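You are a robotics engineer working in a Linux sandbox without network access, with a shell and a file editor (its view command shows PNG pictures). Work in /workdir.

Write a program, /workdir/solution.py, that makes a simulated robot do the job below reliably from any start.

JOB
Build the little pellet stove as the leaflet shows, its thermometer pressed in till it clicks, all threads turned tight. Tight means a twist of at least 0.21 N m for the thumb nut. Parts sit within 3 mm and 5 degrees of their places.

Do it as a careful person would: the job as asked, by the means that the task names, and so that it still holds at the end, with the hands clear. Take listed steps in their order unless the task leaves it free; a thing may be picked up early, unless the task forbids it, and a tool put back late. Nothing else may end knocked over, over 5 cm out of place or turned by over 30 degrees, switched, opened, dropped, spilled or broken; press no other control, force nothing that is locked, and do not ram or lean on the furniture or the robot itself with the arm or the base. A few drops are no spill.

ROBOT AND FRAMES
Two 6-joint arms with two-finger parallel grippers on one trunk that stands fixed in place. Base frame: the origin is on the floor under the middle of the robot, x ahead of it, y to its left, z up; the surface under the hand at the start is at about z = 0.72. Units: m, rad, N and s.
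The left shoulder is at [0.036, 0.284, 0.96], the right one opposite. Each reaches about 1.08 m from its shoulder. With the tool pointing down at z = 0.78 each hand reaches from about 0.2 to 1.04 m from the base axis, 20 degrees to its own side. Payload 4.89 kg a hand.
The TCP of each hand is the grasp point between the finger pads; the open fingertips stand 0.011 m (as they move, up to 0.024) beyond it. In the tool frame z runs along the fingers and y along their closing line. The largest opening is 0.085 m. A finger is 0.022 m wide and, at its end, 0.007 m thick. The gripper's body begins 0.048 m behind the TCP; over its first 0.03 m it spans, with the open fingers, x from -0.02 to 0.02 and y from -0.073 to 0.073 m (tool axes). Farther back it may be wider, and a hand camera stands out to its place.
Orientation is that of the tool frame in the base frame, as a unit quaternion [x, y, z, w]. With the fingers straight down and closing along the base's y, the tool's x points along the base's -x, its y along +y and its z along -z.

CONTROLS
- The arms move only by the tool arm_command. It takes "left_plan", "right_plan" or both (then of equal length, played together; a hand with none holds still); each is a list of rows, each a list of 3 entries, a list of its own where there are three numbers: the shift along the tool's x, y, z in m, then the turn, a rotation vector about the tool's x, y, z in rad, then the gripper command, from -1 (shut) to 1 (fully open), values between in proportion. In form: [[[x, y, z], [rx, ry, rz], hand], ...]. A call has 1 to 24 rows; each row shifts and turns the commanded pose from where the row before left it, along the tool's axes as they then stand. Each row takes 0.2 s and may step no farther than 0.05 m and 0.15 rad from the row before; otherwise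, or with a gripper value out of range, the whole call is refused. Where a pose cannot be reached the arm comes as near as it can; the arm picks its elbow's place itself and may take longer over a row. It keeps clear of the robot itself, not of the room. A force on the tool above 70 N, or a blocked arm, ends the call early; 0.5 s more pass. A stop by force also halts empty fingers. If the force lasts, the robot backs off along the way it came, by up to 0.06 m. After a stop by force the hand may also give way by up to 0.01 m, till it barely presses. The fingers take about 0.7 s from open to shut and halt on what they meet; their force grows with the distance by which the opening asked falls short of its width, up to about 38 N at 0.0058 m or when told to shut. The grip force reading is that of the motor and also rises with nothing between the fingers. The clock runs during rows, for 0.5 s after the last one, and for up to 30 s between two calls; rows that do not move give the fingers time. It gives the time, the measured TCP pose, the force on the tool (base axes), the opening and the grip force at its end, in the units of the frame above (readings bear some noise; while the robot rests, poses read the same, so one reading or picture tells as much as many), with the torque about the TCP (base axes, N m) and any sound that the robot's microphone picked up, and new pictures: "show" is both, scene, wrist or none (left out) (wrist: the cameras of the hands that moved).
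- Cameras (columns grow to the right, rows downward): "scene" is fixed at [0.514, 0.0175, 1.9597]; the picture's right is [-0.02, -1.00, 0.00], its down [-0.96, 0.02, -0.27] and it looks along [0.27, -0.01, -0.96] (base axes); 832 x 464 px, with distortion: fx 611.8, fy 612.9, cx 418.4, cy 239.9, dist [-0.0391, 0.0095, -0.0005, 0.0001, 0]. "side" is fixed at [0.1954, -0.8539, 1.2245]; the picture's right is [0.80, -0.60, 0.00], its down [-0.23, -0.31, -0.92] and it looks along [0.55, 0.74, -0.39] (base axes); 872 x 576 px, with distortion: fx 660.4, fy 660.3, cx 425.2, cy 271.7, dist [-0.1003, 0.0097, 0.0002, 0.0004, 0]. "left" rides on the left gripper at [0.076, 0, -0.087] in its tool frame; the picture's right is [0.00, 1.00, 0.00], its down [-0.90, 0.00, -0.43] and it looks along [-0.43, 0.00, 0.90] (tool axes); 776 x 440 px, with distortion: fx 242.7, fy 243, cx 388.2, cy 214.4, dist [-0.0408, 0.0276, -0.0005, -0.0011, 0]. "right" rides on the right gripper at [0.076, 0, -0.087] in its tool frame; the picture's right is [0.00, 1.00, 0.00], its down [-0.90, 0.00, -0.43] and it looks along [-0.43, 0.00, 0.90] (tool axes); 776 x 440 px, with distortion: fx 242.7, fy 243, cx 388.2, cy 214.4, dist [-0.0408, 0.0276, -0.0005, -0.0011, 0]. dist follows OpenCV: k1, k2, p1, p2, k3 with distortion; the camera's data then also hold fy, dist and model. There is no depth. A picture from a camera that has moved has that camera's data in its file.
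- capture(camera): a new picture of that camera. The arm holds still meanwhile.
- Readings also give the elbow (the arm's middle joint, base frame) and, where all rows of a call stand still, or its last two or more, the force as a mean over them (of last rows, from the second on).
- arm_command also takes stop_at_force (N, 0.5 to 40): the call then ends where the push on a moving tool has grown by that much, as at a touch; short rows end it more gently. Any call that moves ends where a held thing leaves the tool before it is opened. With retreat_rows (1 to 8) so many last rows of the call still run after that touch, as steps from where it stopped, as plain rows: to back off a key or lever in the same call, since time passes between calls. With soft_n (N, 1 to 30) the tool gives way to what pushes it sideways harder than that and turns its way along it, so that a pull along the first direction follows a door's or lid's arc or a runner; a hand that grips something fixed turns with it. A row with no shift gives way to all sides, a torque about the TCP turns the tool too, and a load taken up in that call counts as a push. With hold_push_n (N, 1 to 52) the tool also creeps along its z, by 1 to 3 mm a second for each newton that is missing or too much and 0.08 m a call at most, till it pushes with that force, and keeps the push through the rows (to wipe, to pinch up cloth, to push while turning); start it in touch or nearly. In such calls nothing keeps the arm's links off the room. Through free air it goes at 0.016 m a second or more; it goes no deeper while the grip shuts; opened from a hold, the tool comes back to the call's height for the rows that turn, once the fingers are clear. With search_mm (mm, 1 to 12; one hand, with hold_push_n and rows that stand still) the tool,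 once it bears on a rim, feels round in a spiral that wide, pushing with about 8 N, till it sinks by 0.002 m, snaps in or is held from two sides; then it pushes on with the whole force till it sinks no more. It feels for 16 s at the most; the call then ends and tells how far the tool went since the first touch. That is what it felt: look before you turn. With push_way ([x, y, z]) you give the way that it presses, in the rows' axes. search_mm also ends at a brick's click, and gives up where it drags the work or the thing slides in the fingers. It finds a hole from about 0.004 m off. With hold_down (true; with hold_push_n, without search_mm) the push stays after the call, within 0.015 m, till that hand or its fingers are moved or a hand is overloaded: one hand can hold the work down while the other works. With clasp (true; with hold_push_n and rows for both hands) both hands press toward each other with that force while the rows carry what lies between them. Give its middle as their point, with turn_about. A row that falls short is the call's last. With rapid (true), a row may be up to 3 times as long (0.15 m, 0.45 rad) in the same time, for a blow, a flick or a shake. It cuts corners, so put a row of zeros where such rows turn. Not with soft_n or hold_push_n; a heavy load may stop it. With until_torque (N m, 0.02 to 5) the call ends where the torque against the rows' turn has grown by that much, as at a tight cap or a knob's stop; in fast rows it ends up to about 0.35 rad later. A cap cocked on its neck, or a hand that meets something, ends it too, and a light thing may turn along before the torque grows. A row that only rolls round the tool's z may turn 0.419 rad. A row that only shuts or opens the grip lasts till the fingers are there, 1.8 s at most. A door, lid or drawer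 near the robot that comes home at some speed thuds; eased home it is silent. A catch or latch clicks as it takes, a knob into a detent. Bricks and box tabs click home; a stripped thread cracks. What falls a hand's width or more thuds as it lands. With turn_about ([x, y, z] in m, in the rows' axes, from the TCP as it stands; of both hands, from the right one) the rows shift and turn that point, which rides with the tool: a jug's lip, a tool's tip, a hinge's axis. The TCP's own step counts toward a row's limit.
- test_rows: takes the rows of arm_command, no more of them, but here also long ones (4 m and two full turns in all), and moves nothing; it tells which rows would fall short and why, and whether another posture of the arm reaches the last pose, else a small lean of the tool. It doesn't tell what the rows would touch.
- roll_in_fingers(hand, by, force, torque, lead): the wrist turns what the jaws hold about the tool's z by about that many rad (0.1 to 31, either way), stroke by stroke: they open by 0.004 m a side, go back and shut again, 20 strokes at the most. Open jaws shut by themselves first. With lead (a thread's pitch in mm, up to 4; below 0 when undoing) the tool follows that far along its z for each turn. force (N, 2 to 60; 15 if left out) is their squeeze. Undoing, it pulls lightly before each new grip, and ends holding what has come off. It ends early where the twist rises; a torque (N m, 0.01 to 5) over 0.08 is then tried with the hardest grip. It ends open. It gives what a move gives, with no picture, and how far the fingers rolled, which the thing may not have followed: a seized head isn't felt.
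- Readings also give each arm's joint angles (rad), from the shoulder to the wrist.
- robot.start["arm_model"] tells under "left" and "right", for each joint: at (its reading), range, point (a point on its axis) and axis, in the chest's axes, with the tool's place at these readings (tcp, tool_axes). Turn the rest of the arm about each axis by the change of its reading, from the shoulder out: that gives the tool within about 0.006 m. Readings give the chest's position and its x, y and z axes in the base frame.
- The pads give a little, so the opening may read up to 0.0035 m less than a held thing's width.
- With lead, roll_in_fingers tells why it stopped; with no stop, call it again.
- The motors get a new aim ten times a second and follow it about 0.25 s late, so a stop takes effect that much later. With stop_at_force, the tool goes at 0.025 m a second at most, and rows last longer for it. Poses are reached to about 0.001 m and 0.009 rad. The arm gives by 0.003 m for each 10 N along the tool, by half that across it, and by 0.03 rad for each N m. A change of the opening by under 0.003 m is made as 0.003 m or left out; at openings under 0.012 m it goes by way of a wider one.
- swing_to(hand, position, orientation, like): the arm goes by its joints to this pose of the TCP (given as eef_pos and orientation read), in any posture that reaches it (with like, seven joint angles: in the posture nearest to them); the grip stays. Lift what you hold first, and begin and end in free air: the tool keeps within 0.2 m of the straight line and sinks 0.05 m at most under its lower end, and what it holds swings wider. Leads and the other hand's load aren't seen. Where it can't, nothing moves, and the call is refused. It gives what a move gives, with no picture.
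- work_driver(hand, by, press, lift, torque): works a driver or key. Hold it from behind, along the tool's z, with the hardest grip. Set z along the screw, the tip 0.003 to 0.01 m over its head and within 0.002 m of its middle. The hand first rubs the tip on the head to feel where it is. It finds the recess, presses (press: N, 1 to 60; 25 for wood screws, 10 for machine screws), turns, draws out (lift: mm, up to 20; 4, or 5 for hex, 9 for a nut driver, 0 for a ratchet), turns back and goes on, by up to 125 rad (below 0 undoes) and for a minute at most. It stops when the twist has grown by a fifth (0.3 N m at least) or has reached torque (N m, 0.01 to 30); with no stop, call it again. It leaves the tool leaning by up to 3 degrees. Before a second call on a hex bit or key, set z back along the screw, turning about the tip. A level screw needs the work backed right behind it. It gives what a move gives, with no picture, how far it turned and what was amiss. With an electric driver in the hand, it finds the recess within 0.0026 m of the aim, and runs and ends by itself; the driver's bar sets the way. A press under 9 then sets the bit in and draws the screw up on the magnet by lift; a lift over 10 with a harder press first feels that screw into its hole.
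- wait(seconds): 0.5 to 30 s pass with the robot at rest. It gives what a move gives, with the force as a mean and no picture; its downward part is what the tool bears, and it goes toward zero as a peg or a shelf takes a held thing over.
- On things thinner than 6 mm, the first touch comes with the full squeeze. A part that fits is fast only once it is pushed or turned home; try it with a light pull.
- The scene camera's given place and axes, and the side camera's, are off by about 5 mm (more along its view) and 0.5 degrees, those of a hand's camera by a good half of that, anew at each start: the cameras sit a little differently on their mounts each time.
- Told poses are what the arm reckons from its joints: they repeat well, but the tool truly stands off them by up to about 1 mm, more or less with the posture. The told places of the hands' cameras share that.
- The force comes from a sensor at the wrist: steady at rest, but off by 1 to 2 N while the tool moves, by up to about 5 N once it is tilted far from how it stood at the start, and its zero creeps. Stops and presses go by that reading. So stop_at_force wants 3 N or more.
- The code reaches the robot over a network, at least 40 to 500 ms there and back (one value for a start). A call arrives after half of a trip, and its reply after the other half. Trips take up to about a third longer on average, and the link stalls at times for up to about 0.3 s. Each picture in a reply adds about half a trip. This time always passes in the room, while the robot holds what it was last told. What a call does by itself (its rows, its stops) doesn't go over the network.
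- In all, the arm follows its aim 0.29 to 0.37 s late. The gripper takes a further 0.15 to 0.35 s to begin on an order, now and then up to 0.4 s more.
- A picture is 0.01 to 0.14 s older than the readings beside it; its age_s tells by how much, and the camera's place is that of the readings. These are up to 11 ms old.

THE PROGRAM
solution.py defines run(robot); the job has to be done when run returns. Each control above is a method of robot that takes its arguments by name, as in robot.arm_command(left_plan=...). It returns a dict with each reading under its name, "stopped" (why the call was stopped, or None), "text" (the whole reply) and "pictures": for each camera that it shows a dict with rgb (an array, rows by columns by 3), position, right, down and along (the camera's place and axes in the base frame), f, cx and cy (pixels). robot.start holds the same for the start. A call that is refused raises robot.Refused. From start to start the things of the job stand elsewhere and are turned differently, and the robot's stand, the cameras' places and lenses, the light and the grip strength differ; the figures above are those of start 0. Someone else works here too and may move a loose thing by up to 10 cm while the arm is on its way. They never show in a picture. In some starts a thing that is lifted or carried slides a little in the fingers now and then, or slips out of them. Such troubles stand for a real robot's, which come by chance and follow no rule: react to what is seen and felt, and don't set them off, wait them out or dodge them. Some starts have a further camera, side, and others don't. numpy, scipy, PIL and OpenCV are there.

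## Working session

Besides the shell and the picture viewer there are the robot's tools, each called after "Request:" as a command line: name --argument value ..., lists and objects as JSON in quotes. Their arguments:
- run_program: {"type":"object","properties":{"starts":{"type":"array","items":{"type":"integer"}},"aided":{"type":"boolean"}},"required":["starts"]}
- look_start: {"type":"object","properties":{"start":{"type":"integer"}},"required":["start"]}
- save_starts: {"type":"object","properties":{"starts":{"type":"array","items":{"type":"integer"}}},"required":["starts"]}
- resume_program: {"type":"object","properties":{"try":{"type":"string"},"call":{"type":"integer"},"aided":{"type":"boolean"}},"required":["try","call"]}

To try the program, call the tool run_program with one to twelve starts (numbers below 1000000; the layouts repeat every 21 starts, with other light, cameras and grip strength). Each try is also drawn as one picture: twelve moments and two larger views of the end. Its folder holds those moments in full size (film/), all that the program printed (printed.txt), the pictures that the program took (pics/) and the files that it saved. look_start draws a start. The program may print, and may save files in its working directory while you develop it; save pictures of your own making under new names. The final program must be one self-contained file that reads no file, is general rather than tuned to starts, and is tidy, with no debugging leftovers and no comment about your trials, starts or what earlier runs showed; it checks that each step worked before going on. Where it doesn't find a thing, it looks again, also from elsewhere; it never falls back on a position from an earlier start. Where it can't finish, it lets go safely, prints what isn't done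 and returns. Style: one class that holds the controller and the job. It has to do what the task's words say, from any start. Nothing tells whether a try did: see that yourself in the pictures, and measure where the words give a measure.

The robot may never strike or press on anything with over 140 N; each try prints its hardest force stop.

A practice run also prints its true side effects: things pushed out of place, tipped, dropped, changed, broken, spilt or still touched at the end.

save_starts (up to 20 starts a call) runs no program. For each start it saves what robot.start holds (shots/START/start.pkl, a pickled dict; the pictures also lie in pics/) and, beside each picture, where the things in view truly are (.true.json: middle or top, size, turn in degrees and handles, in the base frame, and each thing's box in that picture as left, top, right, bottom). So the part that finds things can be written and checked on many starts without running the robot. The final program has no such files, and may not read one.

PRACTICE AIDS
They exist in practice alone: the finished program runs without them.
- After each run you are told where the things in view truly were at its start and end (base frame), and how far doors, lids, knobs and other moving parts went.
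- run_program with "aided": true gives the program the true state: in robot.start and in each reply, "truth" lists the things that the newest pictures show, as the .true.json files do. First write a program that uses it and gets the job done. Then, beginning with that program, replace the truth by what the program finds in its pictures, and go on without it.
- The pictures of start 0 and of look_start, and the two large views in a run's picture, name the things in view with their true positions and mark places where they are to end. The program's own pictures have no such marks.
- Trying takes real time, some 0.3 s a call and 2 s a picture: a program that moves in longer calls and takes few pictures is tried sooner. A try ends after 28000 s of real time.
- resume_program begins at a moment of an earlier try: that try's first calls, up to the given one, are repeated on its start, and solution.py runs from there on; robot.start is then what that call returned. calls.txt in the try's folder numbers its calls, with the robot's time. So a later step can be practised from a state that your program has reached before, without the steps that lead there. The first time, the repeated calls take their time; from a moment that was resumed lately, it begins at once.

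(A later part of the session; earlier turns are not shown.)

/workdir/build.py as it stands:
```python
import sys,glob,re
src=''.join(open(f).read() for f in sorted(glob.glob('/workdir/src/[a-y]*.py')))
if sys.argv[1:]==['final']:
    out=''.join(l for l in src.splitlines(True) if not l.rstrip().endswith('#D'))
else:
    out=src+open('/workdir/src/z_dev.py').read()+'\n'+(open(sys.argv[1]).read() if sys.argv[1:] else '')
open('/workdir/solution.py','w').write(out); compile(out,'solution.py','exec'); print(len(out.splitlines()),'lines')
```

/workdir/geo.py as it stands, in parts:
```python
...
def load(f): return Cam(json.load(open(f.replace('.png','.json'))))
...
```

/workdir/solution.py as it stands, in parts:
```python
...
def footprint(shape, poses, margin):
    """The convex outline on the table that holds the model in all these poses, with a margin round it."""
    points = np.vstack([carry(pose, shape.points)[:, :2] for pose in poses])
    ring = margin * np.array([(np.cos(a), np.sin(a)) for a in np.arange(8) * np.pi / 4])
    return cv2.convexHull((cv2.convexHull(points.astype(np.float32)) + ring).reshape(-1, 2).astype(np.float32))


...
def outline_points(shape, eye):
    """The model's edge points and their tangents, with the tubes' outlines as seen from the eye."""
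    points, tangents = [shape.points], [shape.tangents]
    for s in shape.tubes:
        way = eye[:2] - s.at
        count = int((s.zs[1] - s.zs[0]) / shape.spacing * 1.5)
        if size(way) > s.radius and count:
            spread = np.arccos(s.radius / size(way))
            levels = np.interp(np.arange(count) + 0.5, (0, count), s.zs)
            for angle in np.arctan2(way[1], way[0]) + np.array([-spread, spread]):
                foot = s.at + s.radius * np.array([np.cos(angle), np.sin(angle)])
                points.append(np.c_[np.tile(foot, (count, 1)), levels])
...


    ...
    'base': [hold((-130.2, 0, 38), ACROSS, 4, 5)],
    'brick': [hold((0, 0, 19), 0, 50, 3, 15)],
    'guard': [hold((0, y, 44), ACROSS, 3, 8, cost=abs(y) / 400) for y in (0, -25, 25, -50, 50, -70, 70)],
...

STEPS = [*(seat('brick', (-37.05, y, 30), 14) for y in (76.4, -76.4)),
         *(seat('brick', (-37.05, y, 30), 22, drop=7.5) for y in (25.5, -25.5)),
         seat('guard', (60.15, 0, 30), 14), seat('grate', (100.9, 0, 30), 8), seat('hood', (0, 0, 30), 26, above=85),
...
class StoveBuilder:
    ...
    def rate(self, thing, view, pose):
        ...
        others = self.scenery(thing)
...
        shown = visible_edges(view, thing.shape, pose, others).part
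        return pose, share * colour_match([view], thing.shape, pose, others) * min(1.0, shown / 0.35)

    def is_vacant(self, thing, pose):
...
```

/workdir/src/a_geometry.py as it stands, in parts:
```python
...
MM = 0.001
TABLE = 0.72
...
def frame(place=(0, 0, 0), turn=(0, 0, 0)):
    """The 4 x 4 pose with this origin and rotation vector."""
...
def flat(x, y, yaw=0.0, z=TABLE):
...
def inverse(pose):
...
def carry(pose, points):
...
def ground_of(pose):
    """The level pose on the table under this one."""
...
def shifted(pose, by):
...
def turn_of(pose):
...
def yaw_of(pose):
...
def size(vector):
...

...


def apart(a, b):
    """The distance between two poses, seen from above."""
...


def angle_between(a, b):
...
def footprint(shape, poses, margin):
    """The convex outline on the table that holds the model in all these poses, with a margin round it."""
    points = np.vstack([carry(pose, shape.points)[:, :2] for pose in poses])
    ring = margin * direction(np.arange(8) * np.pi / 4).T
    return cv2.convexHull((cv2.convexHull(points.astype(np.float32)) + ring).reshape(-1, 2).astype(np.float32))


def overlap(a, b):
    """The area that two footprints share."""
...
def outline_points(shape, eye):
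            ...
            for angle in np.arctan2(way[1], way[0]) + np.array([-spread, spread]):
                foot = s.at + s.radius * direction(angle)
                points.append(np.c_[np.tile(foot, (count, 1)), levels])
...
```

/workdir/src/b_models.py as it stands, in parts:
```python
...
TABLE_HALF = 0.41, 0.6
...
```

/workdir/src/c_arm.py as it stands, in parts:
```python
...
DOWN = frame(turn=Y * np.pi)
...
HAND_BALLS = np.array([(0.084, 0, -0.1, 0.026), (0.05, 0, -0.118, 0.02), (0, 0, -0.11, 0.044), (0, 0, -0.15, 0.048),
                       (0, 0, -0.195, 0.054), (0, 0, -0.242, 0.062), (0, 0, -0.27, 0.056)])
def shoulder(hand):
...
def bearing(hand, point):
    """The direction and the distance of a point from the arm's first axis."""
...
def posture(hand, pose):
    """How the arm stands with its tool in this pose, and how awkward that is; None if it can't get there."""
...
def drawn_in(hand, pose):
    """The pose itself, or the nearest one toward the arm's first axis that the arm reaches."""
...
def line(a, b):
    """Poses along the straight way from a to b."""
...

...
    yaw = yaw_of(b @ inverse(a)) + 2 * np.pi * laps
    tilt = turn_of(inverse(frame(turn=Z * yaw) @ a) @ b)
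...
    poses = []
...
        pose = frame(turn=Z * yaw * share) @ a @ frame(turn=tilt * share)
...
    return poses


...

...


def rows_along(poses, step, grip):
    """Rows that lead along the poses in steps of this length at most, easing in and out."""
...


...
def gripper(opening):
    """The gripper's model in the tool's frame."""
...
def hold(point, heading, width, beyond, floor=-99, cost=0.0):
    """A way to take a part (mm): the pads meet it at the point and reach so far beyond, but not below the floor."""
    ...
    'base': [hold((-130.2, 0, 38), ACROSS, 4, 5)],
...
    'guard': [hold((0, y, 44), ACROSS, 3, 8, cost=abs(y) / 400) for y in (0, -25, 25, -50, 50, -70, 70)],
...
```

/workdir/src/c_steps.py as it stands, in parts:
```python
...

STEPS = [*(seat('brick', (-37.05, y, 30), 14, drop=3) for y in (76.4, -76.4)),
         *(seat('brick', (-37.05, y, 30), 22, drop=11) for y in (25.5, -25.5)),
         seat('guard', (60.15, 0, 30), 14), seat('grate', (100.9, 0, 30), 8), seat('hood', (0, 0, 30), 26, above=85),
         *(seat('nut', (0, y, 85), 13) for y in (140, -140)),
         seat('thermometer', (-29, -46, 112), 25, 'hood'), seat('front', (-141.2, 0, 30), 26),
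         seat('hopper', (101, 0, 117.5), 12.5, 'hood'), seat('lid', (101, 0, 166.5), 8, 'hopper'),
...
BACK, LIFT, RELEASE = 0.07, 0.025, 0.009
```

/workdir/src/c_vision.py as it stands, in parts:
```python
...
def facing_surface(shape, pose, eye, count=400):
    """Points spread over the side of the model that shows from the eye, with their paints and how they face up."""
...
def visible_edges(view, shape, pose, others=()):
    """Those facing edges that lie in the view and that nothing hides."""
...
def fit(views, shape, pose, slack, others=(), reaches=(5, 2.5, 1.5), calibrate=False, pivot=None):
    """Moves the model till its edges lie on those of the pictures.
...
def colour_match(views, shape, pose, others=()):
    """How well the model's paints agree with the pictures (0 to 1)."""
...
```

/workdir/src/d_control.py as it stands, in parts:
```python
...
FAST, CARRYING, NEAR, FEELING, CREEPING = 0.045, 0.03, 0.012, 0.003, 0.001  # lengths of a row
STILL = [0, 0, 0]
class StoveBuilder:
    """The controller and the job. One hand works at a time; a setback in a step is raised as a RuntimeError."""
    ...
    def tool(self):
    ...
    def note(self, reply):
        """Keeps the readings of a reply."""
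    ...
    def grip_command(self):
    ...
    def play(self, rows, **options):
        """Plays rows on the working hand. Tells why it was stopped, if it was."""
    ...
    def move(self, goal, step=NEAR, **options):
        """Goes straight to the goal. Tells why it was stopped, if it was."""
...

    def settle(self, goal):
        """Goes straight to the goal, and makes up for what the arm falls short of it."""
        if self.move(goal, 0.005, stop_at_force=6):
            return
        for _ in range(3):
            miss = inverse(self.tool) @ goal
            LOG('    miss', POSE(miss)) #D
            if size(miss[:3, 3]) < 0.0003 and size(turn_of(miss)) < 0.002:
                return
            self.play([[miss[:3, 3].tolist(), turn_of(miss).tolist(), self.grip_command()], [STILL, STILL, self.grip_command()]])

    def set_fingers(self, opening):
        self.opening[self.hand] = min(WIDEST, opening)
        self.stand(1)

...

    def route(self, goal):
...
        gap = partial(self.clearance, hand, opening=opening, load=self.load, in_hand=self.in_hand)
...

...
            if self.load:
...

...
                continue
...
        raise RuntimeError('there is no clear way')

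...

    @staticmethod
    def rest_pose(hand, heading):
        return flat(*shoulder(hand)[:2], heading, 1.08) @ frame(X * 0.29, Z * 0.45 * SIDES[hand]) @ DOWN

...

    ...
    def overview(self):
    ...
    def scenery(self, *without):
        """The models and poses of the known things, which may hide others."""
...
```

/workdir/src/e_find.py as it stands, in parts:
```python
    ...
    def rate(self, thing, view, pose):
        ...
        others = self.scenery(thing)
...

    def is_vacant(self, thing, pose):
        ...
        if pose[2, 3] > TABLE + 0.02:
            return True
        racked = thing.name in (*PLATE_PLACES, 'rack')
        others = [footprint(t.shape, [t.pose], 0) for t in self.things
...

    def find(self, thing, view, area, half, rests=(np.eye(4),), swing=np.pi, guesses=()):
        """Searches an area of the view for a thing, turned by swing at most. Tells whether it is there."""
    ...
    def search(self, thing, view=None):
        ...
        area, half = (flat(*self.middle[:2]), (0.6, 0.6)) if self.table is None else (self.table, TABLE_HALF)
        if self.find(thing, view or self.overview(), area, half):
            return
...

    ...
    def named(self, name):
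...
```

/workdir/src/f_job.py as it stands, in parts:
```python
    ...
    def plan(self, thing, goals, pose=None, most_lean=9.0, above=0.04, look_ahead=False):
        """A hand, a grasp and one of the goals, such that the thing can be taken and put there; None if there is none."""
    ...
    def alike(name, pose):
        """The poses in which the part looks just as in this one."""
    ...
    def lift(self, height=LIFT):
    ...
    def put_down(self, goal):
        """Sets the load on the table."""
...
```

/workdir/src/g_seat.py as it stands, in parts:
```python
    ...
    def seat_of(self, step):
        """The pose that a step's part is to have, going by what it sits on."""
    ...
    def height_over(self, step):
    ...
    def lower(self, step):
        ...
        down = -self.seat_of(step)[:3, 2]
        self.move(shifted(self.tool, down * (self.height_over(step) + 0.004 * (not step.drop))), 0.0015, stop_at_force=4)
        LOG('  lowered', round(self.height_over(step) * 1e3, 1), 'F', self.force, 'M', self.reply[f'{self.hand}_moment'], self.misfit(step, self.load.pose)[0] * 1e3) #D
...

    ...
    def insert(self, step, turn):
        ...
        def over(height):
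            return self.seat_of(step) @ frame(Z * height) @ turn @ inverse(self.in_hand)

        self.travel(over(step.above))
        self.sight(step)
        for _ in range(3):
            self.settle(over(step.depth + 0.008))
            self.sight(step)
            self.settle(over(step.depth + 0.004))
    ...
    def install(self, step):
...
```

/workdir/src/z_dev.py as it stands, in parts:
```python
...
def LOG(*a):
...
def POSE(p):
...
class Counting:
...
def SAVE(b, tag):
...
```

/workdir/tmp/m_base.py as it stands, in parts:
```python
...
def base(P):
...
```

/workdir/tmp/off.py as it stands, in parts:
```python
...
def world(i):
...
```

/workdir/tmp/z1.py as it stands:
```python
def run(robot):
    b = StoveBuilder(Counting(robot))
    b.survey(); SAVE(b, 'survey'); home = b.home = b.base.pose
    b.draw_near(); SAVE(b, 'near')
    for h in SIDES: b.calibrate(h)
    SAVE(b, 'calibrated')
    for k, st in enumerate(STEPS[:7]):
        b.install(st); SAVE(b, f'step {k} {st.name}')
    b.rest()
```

```bash
cd /workdir && python3 - <<'E'
p='src/c_arm.py'; s=open(p).read()
old=s[s.index("def arc(hand"):s.index("def rows_along")]
new='''def arc(hand, a, b, laps, bulge):
    """Poses from a to b round the arm's first axis, bulging aside; the tool turns about the upright, so its load stays level."""
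    yaw = yaw_of(b @ inverse(a)) + 2 * np.pi * laps
    tilt = turn_of(inverse(frame(turn=Z * yaw) @ a) @ b)
    ends = np.array([bearing(hand, pose[:3, 3]) for pose in (a, b)])
    poses = []
    for share in np.linspace(0, 1, int(max((apart(a, b) + size(bulge)) / 0.02, np.hypot(yaw, size(tilt)) / 0.1)) + 2):
        heading, radius = ends[0] + (ends[1] - ends[0]) * share
        pose = frame(turn=Z * yaw * share) @ a @ frame(turn=tilt * share)
        pose[:2, 3] = shoulder(hand)[:2] + radius * direction(heading) + bulge * np.sin(np.pi * share)
        poses.append(pose)
    return poses


def relief(scenery, margin):
    """A function that tells how high these things stand within the margin round any points."""
    def cells(points):
        return tuple(np.rint(points[..., axis] / 0.005 + 300).astype(int).clip(0, 599) for axis in (0, 1))

    heights = np.full((600, 600), TABLE, np.float32)
    for shape, pose in scenery:
        points = carry(pose, np.vstack([shape.points, facing_surface(shape, pose, pose[:3, 3] + 9 * Z)[0]]))
        np.maximum.at(heights, cells(points), points[:, 2])
    heights = cv2.dilate(heights, cv2.getStructuringElement(cv2.MORPH_ELLIPSE, (2 * round(margin / 0.005) + 1,) * 2))
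    return lambda points: heights[cells(points)]


'''
s=s.replace(old,new)
s=s.replace("'brick': [hold((0, 0, 19), 0, 50, 3, 15)],","'brick': [hold((0, 0, 17), 0, 50, 5, 11)],")
open(p,'w').write(s)

p='src/a_geometry.py'; s=open(p).read()
s=s.replace('''def apart(a, b):''','''def direction(angle):
    return np.array([np.cos(angle), np.sin(angle)])


def apart(a, b):''')
s=s.replace("np.array([(np.cos(a), np.sin(a)) for a in np.arange(8) * np.pi / 4])","direction(np.arange(8) * np.pi / 4).T")
s=s.replace("s.radius * np.array([np.cos(angle), np.sin(angle)])","s.radius * direction(angle)")
open(p,'w').write(s)

p='src/c_steps.py'; s=open(p).read()
s=s.replace("(-37.05, y, 30), 14) for","(-37.05, y, 30), 14, drop=3) for").replace("drop=7.5","drop=11")
open(p,'w').write(s)

p='src/d_control.py'; s=open(p).read()
old=s[s.index("    def route(self"):s.index("    @staticmethod\n    def rest_pose")]
new='''    def route(self, goal):
        """Poses along a clear way to the goal. An empty hand keeps well up; a load stays low and off other things."""
        hand, opening, start = self.hand, max(self.width, self.opening[self.hand]), self.tool
        gap = partial(self.clearance, hand, opening=opening, load=self.load, in_hand=self.in_hand)
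        needs = [min(0.01, gap([end])) - 0.003 for end in (start, goal)]
        if apart(start, goal) < 0.04 and angle_between(start, goal) < 0.4 and gap(line(start, goal)) > min(needs):
            return line(start, goal)
        rims = HAND_BALLS[:, None, :3] + HAND_BALLS[:, None, 3:] * np.array([X, -X, Y, -Y, Z])
        carried = carry(self.in_hand, self.load.shape.points) if self.load else np.zeros((1, 3))
        hanging = np.vstack([carried, gripper(round(opening, 3)).points[::2], *rims])
        floor, slope = (TABLE, 1.5) if self.load else (TABLE + 0.11, 0.5)
        ground = relief(self.scenery(self.load), 0.02 if self.load else 0.035)

        def way(laps, spare, bulge):
            poses = np.array([drawn_in(hand, shifted(pose, Z * (max(start[2, 3], goal[2, 3]) - pose[2, 3])))
                              for pose in arc(hand, start, goal, laps, bulge)])
            places = poses[:, :3, 3]
            offsets = hanging @ poses[:, :3, :3].transpose(0, 2, 1)
            under = ground(places[:, None] + offsets).clip(floor)
            levels = np.max(under + spare - offsets[..., 2], 1)
            levels[[0, -1]] = np.maximum(levels[[0, -1]], (start[2, 3], goal[2, 3]))
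            gone = np.cumsum(size(np.diff(places, axis=0, prepend=places[:1])))
            levels = cv2.dilate(levels, np.ones(3)).ravel()
            places[:, 2] = np.max(levels - slope * abs(gone[:, None] - gone), 1)
            risk = places[:, 2] - TABLE + 0.1 * (under[:, :len(carried)].max(1) > floor + 0.005)
            if self.load:
                risk += np.any(abs(carry(inverse(self.table), places)[:, :2]) > np.subtract(TABLE_HALF, 0.05), 1)
            return np.diff(gone) @ (0.05 + risk[1:]), poses

        bulges = [np.zeros(2)] + [length * direction(k * np.pi / 4) for length in (0.07, 0.15, 0.25) for k in range(8)]
        for spare, laps in product((0.02, 0.07, 0.14), (0, 1, -1)):
            if not all(posture(hand, drawn_in(hand, shifted(pose, Z * (0.95 - pose[2, 3]))))
                       for pose in arc(hand, start, goal, laps, bulges[0])[2:-2:2]):
                continue
            ways = (way(laps, spare, bulge) for bulge in bulges)
            for _, poses in sorted(ways, key=lambda way: way[0]) if self.load else ways:
                across = [drawn_in(hand, pose) for pose in poses]
                up, down = line(start, across[0]), line(across[-1], goal)
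                if gap(up) > needs[0] and gap(down) > needs[1] and gap(across) > min(0.012, gap([up[-1], down[0]]) - 0.003) > 0:
                    return up + across + down
        raise RuntimeError('there is no clear way')

    def travel(self, goal):
        if self.play(rows_along(self.route(goal), CARRYING if self.load else FAST, self.grip_command())):
            raise RuntimeError('the arm was stopped on its way')

'''
s=s.replace(old,new)
open(p,'w').write(s)

p='src/e_find.py'; s=open(p).read()
s=s.replace("""        pose, share = fit([view], thing.shape, pose, slack, others, (10, 5, 2.5, 1.5))
        shown = visible_edges(view, thing.shape, pose, others).part
        return pose, share * colour_match([view], thing.shape, pose, others) * min(1.0, shown / 0.35)
""","""        found, share = fit([view], thing.shape, pose, slack, others, (10, 5, 2.5, 1.5))
        shown = visible_edges(view, thing.shape, found, others).part
        sureness = share * colour_match([view], thing.shape, found, others) * min(1.0, shown / 0.35)
        return shifted(found, Z * (pose[2, 3] - found[2, 3])), sureness
""")
open(p,'w').write(s)
E
cat > tmp/t6.py <<'E'
exec(open('/workdir/tmp/off.py').read())
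for i in (0,15,8):
    b=world(i); b.base.pose=b.home@frame(X*(.735-b.home[0,3]))
    for t in b.things:
        if t is not b.base and overlap(footprint(t.shape,[t.pose],0),footprint(b.base.shape,[b.base.pose],.01)): t.pose=shifted(t.pose,-X*.15); 
    b.tools=dict(b.rests); out=[]
    for st in STEPS:
        goal=b.base.pose@st.place; c=[t for t in b.named(st.name) if not t.seated]
        if not c: continue
        P=[(b.plan(t,b.alike(st.name,shifted(goal,Z*st.drop)),above=st.above),t) for t in c]; P=[p for p in P if p[0]]
        if not P: out.append(st.name+' noplan'); c[0].pose=goal; c[0].seated=True; continue
        p,t=P[0]; b.hand=p.hand; b.opening[b.hand]=p.opening; b.width=p.opening; b.load=None
        try:
            t0=time.time(); r=b.route(t.pose@p.grasp.pose@frame(Z*-BACK)); t1=time.time()
            b.tools[b.hand]=shifted(t.pose@p.grasp.pose,Z*LIFT); b.load=t; b.in_hand=inverse(p.grasp.pose); b.opening[b.hand]=0; b.width=p.grasp.width
            r=b.route(shifted(p.goal@p.grasp.pose,Z*(st.above-st.drop)))
            z=[(q@b.in_hand)[2,3]-TABLE for q in r]
            out.append(f'{st.name} {p.hand} lean{np.degrees(p.grasp.lean):.0f} t {t1-t0:.1f} {time.time()-t1:.1f} rows {len(rows_along(r,CARRYING,0))} z {(np.array(z[::4])*100).round().astype(int)}')
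        except RuntimeError as e: out.append(f'{st.name} {e}')
        t.pose=goal; t.seated=True; b.load=None; b.tools=dict(b.rests)
    print(i,*out,sep='\n  ',flush=True)
E
time python3 tmp/t6.py
```

```text
0
  brick right lean0 t 0.1 0.2 rows 17 z [ 3  8 12 12  9  6  8]
  brick right lean0 t 0.1 0.2 rows 16 z [ 3  4  2 10 12 12  7]
  brick right lean0 t 0.1 0.2 rows 19 z [ 3  4  2  2  9 12  8  8]
  brick right lean0 t 0.1 0.2 rows 19 z [ 3  2  2 10 12 12  8  8]
  guard right lean0 t 0.1 0.4 rows 18 z [3 4 3 2 6 6 7 7]
  grate right lean7 t 0.1 0.5 rows 24 z [ 3  2  2  2  2  2 10 10 10]
  hood left lean22 t 0.1 0.4 rows 19 z [ 3  2  2  7 12 12 12 12]
  nut right lean0 t 0.1 0.2 rows 16 z [ 3  8 10 13 15 15 13]
  nut left lean7 t 0.1 0.3 rows 28 z [ 3  2  2  2  6 10 15 15 15 14 12]
  thermometer left lean0 t 0.1 0.2 rows 21 z [ 3  2  2  2  3 13 16 16 16]
  front right lean15 t 0.1 0.3 rows 28 z [ 3  4  4  4  2  3 13 17 18 16 15  9]
  hopper left lean0 t 0.1 0.2 rows 15 z [ 3  8 14 15 17 15 16]
  lid left lean0 t 0.1 0.2 rows 18 z [ 3  9 16 16 18 19 19 20]
  chimney left lean0 t 0.1 0.2 rows 15 z [ 3  2  4 12 16 17]
  cowl left lean15 t 0.1 0.3 rows 22 z [ 3  2  2  2 11 21 25 25]
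15
  brick right lean0 t 0.1 0.3 rows 17 z [ 3  8 12 12  9  6  8]
  brick right lean0 t 0.1 0.2 rows 16 z [ 3  4  2  9 12 12  8]
  brick right lean0 t 0.1 0.3 rows 19 z [ 3  2  2  5 12 12  7  8]
  brick right lean0 t 0.1 0.2 rows 20 z [ 3  2  2  2  2  9 12  8]
  guard noplan
  grate right lean7 t 0.1 0.5 rows 44 z [ 3  2  2  2  2  2  2  2  5  6 10 10  9]
  hood left lean53 t 0.1 0.3 rows 22 z [ 3  2  2  6  6  9 12 12 12]
  nut left lean0 t 0.1 0.1 rows 15 z [ 3  8 14 16 16 15 13]
  nut left lean15 t 0.1 0.4 rows 32 z [ 3  7  7  2  2  2  3  7 15 15 15 12]
  thermometer left lean0 t 0.1 0.2 rows 18 z [ 3  2  2 12 15 18 18]
  front right lean30 t 0.1 0.3 rows 29 z [ 3  4  4  2 11 14 17 16 16 16 16 11]
  hopper left lean0 t 0.1 0.2 rows 16 z [ 3  5 13 15 18 17]
  lid left lean0 t 0.1 0.2 rows 15 z [ 3  2  2  8 16 20]
  chimney left lean0 t 0.1 0.2 rows 20 z [ 3  2  2  2 12 14 16 17]
  cowl left lean7 t 0.1 0.2 rows 21 z [ 3  2  2  5 14 23 25 26]
8
  brick right lean0 t 0.1 0.3 rows 15 z [3 2 6 6 6 6 8]
  brick right lean0 t 0.1 0.2 rows 15 z [ 3  2 12 12 12 10  7]
  brick right lean0 t 0.1 0.3 rows 22 z [ 3  2  2  6 12 12  7  7  8]
  brick right lean0 t 0.1 0.2 rows 19 z [ 3  2  2  3 12 12  8]
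  guard noplan
  grate right lean7 t 0.1 4.6 rows 37 z [ 3  8 14 14 14 14 14 18 22 22 21 15  9]
  hood left lean22 t 0.1 0.3 rows 20 z [ 3  2  2  2  8  9 12 12 12]
  nut left lean0 t 0.5 0.2 rows 16 z [ 2  7  7 12 11  6 12]
  nut left lean0 t 0.1 0.3 rows 28 z [ 3  2  2  2  2  3  7 15 15 15]
  thermometer left lean0 t 0.1 0.2 rows 16 z [ 3  4  8 12 15 18 16]
  front right lean22 t 0.1 0.3 rows 29 z [ 3  4  2 11 15 18 17 16 16 16 16 12]
  hopper left lean0 t 0.1 0.2 rows 14 z [ 3  2 13 15 15 16]
  lid left lean0 t 0.1 0.2 rows 18 z [ 3  8 12 15 15 19 19 20]
  chimney left lean0 t 0.1 0.2 rows 17 z [ 3  2  2  3  8 15 17]
  cowl there is no clear way
real	0m35.696s
user	0m36.670s
sys	0m0.340s
```

```bash
cd /workdir && cat > tmp/z2.py <<'E'
def run(robot):
    b = StoveBuilder(Counting(robot)); b.hand = 'right'; b.note(robot.start)
    b.move(flat(.65, -.2, 0.3, .95) @ DOWN, .03); T0 = b.tool
    for d, t, n in (([.0002, 0, 0], STILL, 12), ([-.0002, 0, 0], STILL, 12), (STILL, [0, .002, 0], 12), (STILL, [0, -.002, 0], 12)):
        out = []
        for k in range(n):
            b.play([[d, t, 1], [STILL, STILL, 1]]); D = inverse(T0) @ b.tool
            out.append(np.r_[D[:3, 3] * 1e3, turn_of(D) * 1e3].round(1))
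        LOG(d, t, '\n', np.array(out).T)
    C = np.eye(4); rng = np.random.default_rng(0); out = []
    for k in range(16):
        G = frame(rng.normal(size=3) * .008, rng.normal(size=3) * .02); M = inverse(C) @ G; C = G
        b.play([[M[:3, 3].tolist(), turn_of(M).tolist(), 1], [STILL, STILL, 1], [STILL, STILL, 1]]); D = inverse(T0 @ G) @ b.tool
        out.append(np.r_[D[:3, 3] * 1e3, turn_of(D) * 1e3].round(1))
    LOG('\n', np.array(out).T)
E
python3 build.py tmp/z2.py
```

```text
1458 lines
```

Request:
run_program --starts '[0]'

```text
start 0: the program ran to its end; ended at 92 s after 65 calls; force stops 0; side effects: none; picture: runs/016_start0/film.png
truly, at the start (base frame, m): fire brick middle [0.817, -0.173, 0.731], turned -90.0 degrees; fire brick middle [0.819, -0.257, 0.731], turned -96.0 degrees; fire brick middle [0.817, -0.333, 0.731], turned -90.0 degrees; fire brick middle [0.775, -0.4, 0.731], turned -91.0 degrees; flame guard middle [0.965, -0.328, 0.752], turned -98.0 degrees; stove front middle [1.017, -0.336, 0.775], turned -98.0 degrees; fire grate middle [0.871, -0.491, 0.738], turned 14.0 degrees; stove hood middle [1.024, 0.36, 0.786], turned -91.0 degrees; chimney pipe middle [0.774, 0.281, 0.77], turned -75.0 degrees; rain cowl middle [0.687, 0.485, 0.742], turned -160.0 degrees; pellet hopper middle [0.639, 0.254, 0.748], turned -155.0 degrees; hopper lid middle [0.595, 0.08, 0.734], turned -39.0 degrees; thumb nut middle [0.691, -0.022, 0.727], turned 91.0 degrees; thumb nut middle [0.817, 0.477, 0.727], turned -96.0 degrees; stove thermometer middle [0.603, 0.377, 0.738], turned 145.0 degrees; thermometer block middle [0.757, 0.2, 0.736], turned -90.0 degrees
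truly, at the end (base frame, m): fire brick middle [0.817, -0.173, 0.731], turned -90.0 degrees; fire brick middle [0.819, -0.257, 0.731], turned -96.0 degrees; fire brick middle [0.817, -0.333, 0.731], turned -90.0 degrees; fire brick middle [0.775, -0.4, 0.731], turned -91.0 degrees; flame guard middle [0.965, -0.328, 0.752], turned -98.0 degrees; stove front middle [1.017, -0.336, 0.775], turned -98.0 degrees; fire grate middle [0.871, -0.491, 0.738], turned 14.0 degrees; stove hood middle [1.024, 0.36, 0.786], turned -91.0 degrees; chimney pipe middle [0.774, 0.281, 0.77], turned -75.0 degrees; rain cowl middle [0.687, 0.485, 0.742], turned -160.0 degrees; pellet hopper middle [0.639, 0.254, 0.748], turned -155.0 degrees; hopper lid middle [0.595, 0.08, 0.734], turned -39.0 degrees; thumb nut middle [0.691, -0.022, 0.727], turned 91.0 degrees; thumb nut middle [0.817, 0.477, 0.727], turned -96.0 degrees; stove thermometer middle [0.603, 0.377, 0.738], turned 145.0 degrees; thermometer block middle [0.757, 0.2, 0.736], turned -90.0 degrees
```

```bash
cd /workdir && cat runs/016_start0/log.txt
```

```text
[13] [0.0002, 0, 0] [0, 0, 0] 
 [[ 0.3  0.3  1.2  1.2  1.2  1.2  1.2  2.6  2.6  2.6  2.6  2.6]
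 [-0.1 -0.1  0.5  0.5  0.5  0.5  0.5 -0.2 -0.2 -0.2 -0.2 -0.2]
 [-0.1 -0.1  0.   0.   0.   0.   0.   0.   0.   0.   0.   0. ]
 [-2.  -2.  -2.  -2.  -2.  -2.  -2.  -2.  -2.  -2.  -2.  -2. ]
 [-0.3 -0.3 -0.3 -0.3 -0.3 -0.3 -0.3 -0.3 -0.3 -0.3 -0.3 -0.3]
 [-0.  -0.  -0.  -0.  -0.  -0.  -0.  -0.  -0.  -0.  -0.  -0. ]]
[25] [-0.0002, 0, 0] [0, 0, 0] 
 [[ 2.6  2.6  2.6  2.6  2.6  1.2  1.2  1.2  1.2  1.2  0.5  0.6]
 [-0.2 -0.2 -0.2 -0.2 -0.2  0.3  0.2  0.3  0.3  0.2 -0.  -0. ]
 [ 0.   0.   0.   0.   0.  -0.1 -0.1 -0.1 -0.1 -0.1  0.1  0.1]
 [-2.  -2.  -2.  -2.  -2.  -2.  -2.  -2.  -2.  -2.  -2.  -2. ]
 [-0.3 -0.3 -0.3 -0.3 -0.3 -0.3 -0.3 -0.3 -0.3 -0.3 -0.3 -0.3]
 [-0.  -0.  -0.  -0.  -0.  -0.  -0.  -0.  -0.  -0.  -0.  -0. ]]
[37] [0, 0, 0] [0, 0.002, 0] 
 [[ 0.6  0.6  0.6  0.5  0.5  0.5  0.5  0.4  0.4  0.4  0.4  0.4]
 [-0.  -0.  -0.  -0.  -0.  -0.  -0.  -0.1 -0.1 -0.1 -0.1  0. ]
 [ 0.1  0.1  0.1  0.1  0.1  0.1  0.1  0.1  0.1  0.1  0.1  0.2]
 [-2.  -2.  -3.2 -3.2 -3.2 -3.2 -3.2 -8.3 -8.3 -8.3 -8.3  0.1]
 [-0.3 -0.3  7.6  7.6  7.6  7.6  7.6 14.9 14.9 14.9 14.9 26.3]
 [-0.  -0.  -0.  -0.  -0.  -0.  -0.  -0.  -0.  -0.  -0.  -0. ]]
[49] [0, 0, 0] [0, -0.002, 0] 
 [[ 0.3  0.4  0.4  0.4  0.4  0.4  0.5  0.5  0.5  0.5  0.6  0.6]
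 [-0.   0.   0.  -0.1 -0.1 -0.1 -0.  -0.  -0.  -0.  -0.  -0. ]
 [ 0.1  0.   0.1  0.   0.   0.   0.   0.   0.   0.   0.   0. ]
 [ 0.1  1.3  1.3 -6.3 -6.3 -6.3 -3.2 -3.2 -3.2 -3.2 -2.  -2. ]
 [26.3 18.4 18.4 15.2 15.2 15.2  7.6  7.6  7.6  7.6 -0.3 -0.3]
 [-0.  -0.  -0.  -0.  -0.  -0.  -0.  -0.  -0.  -0.  -0.  -0. ]]
[65] 
 [[ 0.8  0.   0.6  0.5  0.2  0.3  0.5  0.5  0.1  0.3  0.9  0.4  0.4  0.5  0.8  0.8]
 [ 0.4 -0.1  0.  -0.3  0.  -0.3  0.2  0.2 -0.1 -0.3 -0.4 -0.   0.5 -0.1 -0.1  0.1]
 [-0.2  0.   0.  -0.3 -0.6  0.2  0.1  0.3 -0.2  0.1  0.   0.2  0.1  0.4 -0.1 -0.2]
 [-0.6 -3.5 -5.9 -4.3 -0.2 -7.7 -5.7 -5.9 -8.4 -8.1 -3.1 -4.3 -5.8 -0.3 -7.4 -1.8]
 [ 0.9  2.1 -0.3 -5.5 -1.7  2.2 -1.4 -2.5  1.3 -1.8 -0.5 -2.1 -1.6 -0.5 -0.1 -3.4]
 [ 3.  -2.8 -1.9 -4.9 -2.4 -5.2  0.2  3.1  1.  -2.7 -3.1 -3.9 -0.6 -0.5  0.6  5.6]]
```

```bash
cd /workdir && python3 - <<'E'
p='src/d_control.py'; s=open(p).read()
old=s[s.index("    def settle(self"):s.index("    def set_fingers")]
new='''    def settle(self, goal):
        """Brings the load to the goal as nearly as the arm's steps of a millimetre allow."""
        if self.move(goal @ inverse(self.in_hand), 0.005, stop_at_force=6):
            return
        for _ in range(2):
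            shift = np.round((goal - self.load.pose)[:3, 3] / 0.00105) * MM * (1, 1, 0)
            turn = turn_of(inverse(self.tool) @ goal @ inverse(self.in_hand))
            turn *= abs(turn) > 0.006
            if shift.any() or turn.any():
                self.play([[(shift @ self.tool[:3, :3]).tolist(), turn.tolist(), self.grip_command()],
                           [STILL, STILL, self.grip_command()]])
        LOG('    miss', POSE(inverse(goal) @ self.load.pose)) #D

'''
s=s.replace(old,new)
open(p,'w').write(s)

p='src/g_seat.py'; s=open(p).read()
s=s.replace("""            return self.seat_of(step) @ frame(Z * height) @ turn @ inverse(self.in_hand)

        self.travel(over(step.above))""","""            return self.seat_of(step) @ frame(Z * height) @ turn

        self.travel(over(step.above) @ inverse(self.in_hand))""")
s=s.replace("            self.settle(over(step.depth + 0.008))\n","            self.move(over(step.depth + 0.008) @ inverse(self.in_hand), 0.005, stop_at_force=6)\n")
s=s.replace("(self.height_over(step) + 0.004 * (not step.drop))","(self.height_over(step) + (0.0 if step.drop else 0.004))")
s+='''    def recover(self):
        """Gets the hand clear after a setback, and sets down what it still holds."""
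        if self.load:
            self.lift()
            self.put_down(ground_of(self.taken_from))
        else:
            self.set_fingers(max(self.width, self.opening[self.hand]))

    def do_step(self, step):
        for _ in range(5):
            try:
                return self.install(step)
            except RuntimeError as setback:
                print(f'{setback}; trying again')
                LOG('SETBACK', setback); SAVE(self, 'setback') #D
                self.recover()
        raise RuntimeError(f'the {step.name} could not be fitted')

'''
open(p,'w').write(s)
p='src/f_job.py'; s=open(p).read()
s=s.replace("                    return True\n","                    self.taken_from = thing.pose\n                    return True\n")
open(p,'w').write(s)
p='src/e_find.py'; s=open(p).read()
s=s.replace("""        if self.find(thing, view or self.overview(), area, half):""","""        LOG('search', thing.name) #D
        if self.find(thing, view or self.overview(), area, half):""")
open(p,'w').write(s)
E
sed -i 's/b.install(st)/b.do_step(st)/' tmp/z1.py; python3 build.py tmp/z1.py
```

```text
1474 lines
```

Request:
run_program --starts '[38,2,7,59]' --aided true

```text
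start 38: the program ran to its end; ended at 486 s after 185 calls; force stops 0; side effects: none; picture: runs/017_start38/film.png
truly, at the start (base frame, m): fire brick middle [0.696, -0.161, 0.731], turned -94.0 degrees; fire brick middle [0.452, -0.279, 0.731], turned 26.0 degrees; fire brick middle [0.681, -0.274, 0.731], turned -94.0 degrees; fire brick middle [0.678, -0.372, 0.731], turned -90.0 degrees; flame guard middle [0.834, -0.202, 0.752], turned -96.0 degrees; stove front middle [0.886, -0.208, 0.775], turned -96.0 degrees; fire grate middle [0.636, -0.46, 0.738], turned 161.0 degrees; stove hood middle [0.934, 0.449, 0.786], turned 73.0 degrees; chimney pipe middle [0.433, 0.326, 0.77], turned -80.0 degrees; rain cowl middle [0.633, 0.619, 0.742], turned -41.0 degrees; pellet hopper middle [0.405, 0.225, 0.748], turned -67.0 degrees; hopper lid middle [0.542, 0.394, 0.734], turned -158.0 degrees; thumb nut middle [0.557, 0.211, 0.727], turned 2.0 degrees; thumb nut middle [0.725, 0.574, 0.727], turned -80.0 degrees; stove thermometer middle [0.529, 0.512, 0.738], turned 134.0 degrees; thermometer block middle [0.607, 0.25, 0.736], turned -90.0 degrees
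truly, at the end (base frame, m): fire brick middle [0.698, 0.105, 0.761], turned -90.0 degrees; fire brick middle [0.698, 0.003, 0.761], turned 90.0 degrees; fire brick middle [0.698, 0.055, 0.761], turned -90.0 degrees; fire brick middle [0.698, 0.157, 0.761], turned -90.0 degrees; flame guard middle [0.794, 0.08, 0.776], turned 90.0 degrees; stove front middle [0.886, -0.208, 0.775], turned -96.0 degrees; fire grate middle [0.837, 0.081, 0.768], turned -90.0 degrees; stove hood middle [0.739, 0.081, 0.816], turned -90.0 degrees; chimney pipe middle [0.433, 0.326, 0.77], turned -80.0 degrees; rain cowl middle [0.633, 0.619, 0.742], turned -41.0 degrees; pellet hopper middle [0.405, 0.225, 0.748], turned -67.0 degrees; hopper lid middle [0.542, 0.394, 0.734], turned -158.0 degrees; thumb nut middle [0.557, 0.211, 0.727], turned 2.0 degrees; thumb nut middle [0.725, 0.574, 0.727], turned -80.0 degrees; stove thermometer middle [0.529, 0.512, 0.738], turned 134.0 degrees

start 2: the program crashed; ended at 423 s after 126 calls; force stops 0; side effects: ov base was pushed out of place; picture: runs/017_start2/film.png
truly, at the start (base frame, m): fire brick middle [0.638, 0.029, 0.731], turned 1.0 degrees; fire brick middle [0.691, -0.143, 0.731], turned -79.0 degrees; fire brick middle [0.596, -0.303, 0.731], turned -158.0 degrees; fire brick middle [0.765, -0.355, 0.731], turned -99.0 degrees; flame guard middle [0.915, -0.276, 0.752], turned -99.0 degrees; stove front middle [0.967, -0.284, 0.775], turned -99.0 degrees; fire grate middle [0.751, -0.505, 0.738], turned -111.0 degrees; stove hood middle [1.03, 0.426, 0.786], turned 1.0 degrees; chimney pipe middle [0.566, 0.344, 0.77], turned 148.0 degrees; rain cowl middle [0.52, 0.493, 0.742], turned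 73.0 degrees; pellet hopper middle [0.613, 0.474, 0.748], turned -7.0 degrees; hopper lid middle [0.725, 0.33, 0.734], turned 155.0 degrees; thumb nut middle [0.81, 0.33, 0.727], turned 71.0 degrees; thumb nut middle [0.737, 0.405, 0.727], turned -136.0 degrees; stove thermometer middle [0.712, 0.563, 0.738], turned 60.0 degrees; thermometer block middle [0.707, 0.25, 0.736], turned -90.0 degrees
truly, at the end (base frame, m): fire brick middle [0.698, -0.019, 0.761], turned 93.0 degrees; fire brick middle [0.694, 0.125, 0.761], turned -89.0 degrees; fire brick middle [0.573, -0.396, 0.731], turned -159.0 degrees; fire brick middle [0.765, -0.355, 0.731], turned -99.0 degrees; flame guard middle [0.915, -0.276, 0.752], turned -99.0 degrees; stove front middle [0.967, -0.284, 0.775], turned -99.0 degrees; fire grate middle [0.751, -0.505, 0.738], turned -111.0 degrees; stove hood middle [1.03, 0.426, 0.786], turned 1.0 degrees; chimney pipe middle [0.566, 0.344, 0.77], turned 148.0 degrees; rain cowl middle [0.52, 0.493, 0.742], turned 73.0 degrees; pellet hopper middle [0.613, 0.474, 0.748], turned -7.0 degrees; hopper lid middle [0.725, 0.33, 0.734], turned 155.0 degrees; thumb nut middle [0.81, 0.33, 0.727], turned 71.0 degrees; thumb nut middle [0.737, 0.405, 0.727], turned -136.0 degrees; stove thermometer middle [0.712, 0.563, 0.738], turned 60.0 degrees
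the brick slipped out of the fingers; trying again
the brick is out of reach; trying again
the brick is out of reach; trying again
the brick is out of reach; trying again
the brick is out of reach; trying again
the brick is out of reach; trying again
Traceback (most recent call last):
  File "solution.py", line 1473, in run
    b.do_step(st); SAVE(b, f'step {k} {st.name}')
    ~~~~~~~~~^^^^
  File "solution.py", line 1429, in do_step
    raise RuntimeError(f'the {step.name} could not be fitted')
RuntimeError: the brick could not be fitted

start 7: the program crashed; ended at 216 s after 82 calls; force stops 0; side effects: none; picture: runs/017_start7/film.png
truly, at the start (base frame, m): fire brick middle [0.767, -0.223, 0.731], turned -90.0 degrees; fire brick middle [0.735, -0.302, 0.731], turned 87.0 degrees; fire brick middle [0.767, -0.393, 0.731], turned -92.0 degrees; fire brick middle [0.792, -0.464, 0.731], turned -88.0 degrees; flame guard middle [0.91, -0.282, 0.752], turned -108.0 degrees; stove front middle [0.96, -0.298, 0.775], turned -108.0 degrees; fire grate middle [0.711, -0.563, 0.738], turned -156.0 degrees; stove hood middle [1.023, 0.37, 0.786], turned -80.0 degrees; chimney pipe middle [0.743, 0.251, 0.77], turned 67.0 degrees; rain cowl middle [0.636, 0.419, 0.742], turned 60.0 degrees; pellet hopper middle [0.596, -0.025, 0.748], turned -5.0 degrees; hopper lid middle [0.58, 0.201, 0.734], turned 178.0 degrees; thumb nut middle [0.609, -0.154, 0.727], turned -3.0 degrees; thumb nut middle [0.607, 0.292, 0.727], turned -119.0 degrees; stove thermometer middle [0.636, 0.085, 0.738], turned 163.0 degrees; thermometer block middle [0.707, 0.15, 0.736], turned -90.0 degrees
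truly, at the end (base frame, m): fire brick middle [0.562, -0.297, 0.731], turned 180.0 degrees; fire brick middle [0.735, -0.302, 0.731], turned 87.0 degrees; fire brick middle [0.767, -0.393, 0.731], turned -92.0 degrees; fire brick middle [0.792, -0.464, 0.731], turned -88.0 degrees; flame guard middle [0.91, -0.282, 0.752], turned -108.0 degrees; stove front middle [0.96, -0.297, 0.775], turned -108.0 degrees; fire grate middle [0.711, -0.563, 0.738], turned -156.0 degrees; stove hood middle [1.023, 0.37, 0.786], turned -80.0 degrees; chimney pipe middle [0.743, 0.251, 0.77], turned 67.0 degrees; rain cowl middle [0.636, 0.419, 0.742], turned 60.0 degrees; pellet hopper middle [0.504, -0.025, 0.748], turned -4.0 degrees; hopper lid middle [0.58, 0.201, 0.734], turned 178.0 degrees; thumb nut middle [0.532, -0.145, 0.727], turned -1.0 degrees; thumb nut middle [0.607, 0.292, 0.727], turned -119.0 degrees; stove thermometer middle [0.636, 0.085, 0.738], turned 163.0 degrees; thermometer block middle [0.707, 0.15, 0.736], turned -90.0 degrees
Traceback (most recent call last):
  File "solution.py", line 1469, in run
    b.draw_near(); SAVE(b, 'near')
    ~~~~~~~~~~~^^
  File "solution.py", line 1253, in draw_near
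    self.park(thing, partial(self.is_handy, thing, goal), [lane])
    ~~~~~~~~~^^^^^^^^^^^^^^^^^^^^^^^^^^^^^^^^^^^^^^^^^^^^^^^^^^^^
  File "solution.py", line 1208, in park
    plan = self.take(thing, make_plan)
  File "solution.py", line 1143, in take
    raise RuntimeError(f'the {thing.name} could not be gripped')
RuntimeError: the thermometer could not be gripped

start 59: the program crashed; ended at 917 s after 277 calls; force stops 0; side effects: none; picture: runs/017_start59/film.png
truly, at the start (base frame, m): fire brick middle [0.696, -0.161, 0.731], turned -94.0 degrees; fire brick middle [0.452, -0.28, 0.731], turned 26.0 degrees; fire brick middle [0.681, -0.275, 0.731], turned -94.0 degrees; fire brick middle [0.677, -0.372, 0.731], turned -90.0 degrees; flame guard middle [0.834, -0.203, 0.752], turned -96.0 degrees; stove front middle [0.886, -0.208, 0.775], turned -96.0 degrees; fire grate middle [0.635, -0.46, 0.738], turned 161.0 degrees; stove hood middle [0.935, 0.448, 0.786], turned 73.0 degrees; chimney pipe middle [0.433, 0.326, 0.77], turned -80.0 degrees; rain cowl middle [0.633, 0.619, 0.742], turned -41.0 degrees; pellet hopper middle [0.405, 0.225, 0.748], turned -67.0 degrees; hopper lid middle [0.542, 0.394, 0.734], turned -158.0 degrees; thumb nut middle [0.557, 0.211, 0.727], turned 2.0 degrees; thumb nut middle [0.726, 0.574, 0.727], turned -80.0 degrees; stove thermometer middle [0.529, 0.511, 0.738], turned 134.0 degrees; thermometer block middle [0.607, 0.25, 0.736], turned -90.0 degrees
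truly, at the end (base frame, m): fire brick middle [0.696, -0.161, 0.731], turned -94.0 degrees; fire brick middle [0.698, 0.004, 0.761], turned 90.0 degrees; fire brick middle [0.681, -0.275, 0.731], turned -93.0 degrees; fire brick middle [0.698, 0.14, 0.761], turned -92.0 degrees; flame guard middle [0.834, -0.203, 0.752], turned -96.0 degrees; stove front middle [0.885, -0.208, 0.775], turned -96.0 degrees; fire grate middle [0.635, -0.46, 0.738], turned 161.0 degrees; stove hood middle [0.935, 0.448, 0.786], turned 73.0 degrees; chimney pipe middle [0.433, 0.326, 0.77], turned -80.0 degrees; rain cowl middle [0.633, 0.619, 0.742], turned -41.0 degrees; pellet hopper middle [0.405, 0.225, 0.748], turned -67.0 degrees; hopper lid middle [0.542, 0.394, 0.734], turned -158.0 degrees; thumb nut middle [0.557, 0.211, 0.727], turned 2.0 degrees; thumb nut middle [0.726, 0.574, 0.727], turned -80.0 degrees; stove thermometer middle [0.529, 0.511, 0.738], turned 134.0 degrees; slotted block middle [0.867, -0.206, 0.732], turned -96.0 degrees
the brick does not go into its place; trying again
the brick does not go into its place; trying again
the brick does not go into its place; trying again
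the brick does not go into its place; trying again
the brick does not go into its place; trying again
Traceback (most recent call last):
  File "solution.py", line 1473, in run
    b.do_step(st); SAVE(b, f'step {k} {st.name}')
    ~~~~~~~~~^^^^
  File "solution.py", line 1429, in do_step
    raise RuntimeError(f'the {step.name} could not be fitted')
RuntimeError: the brick could not be fitted
```

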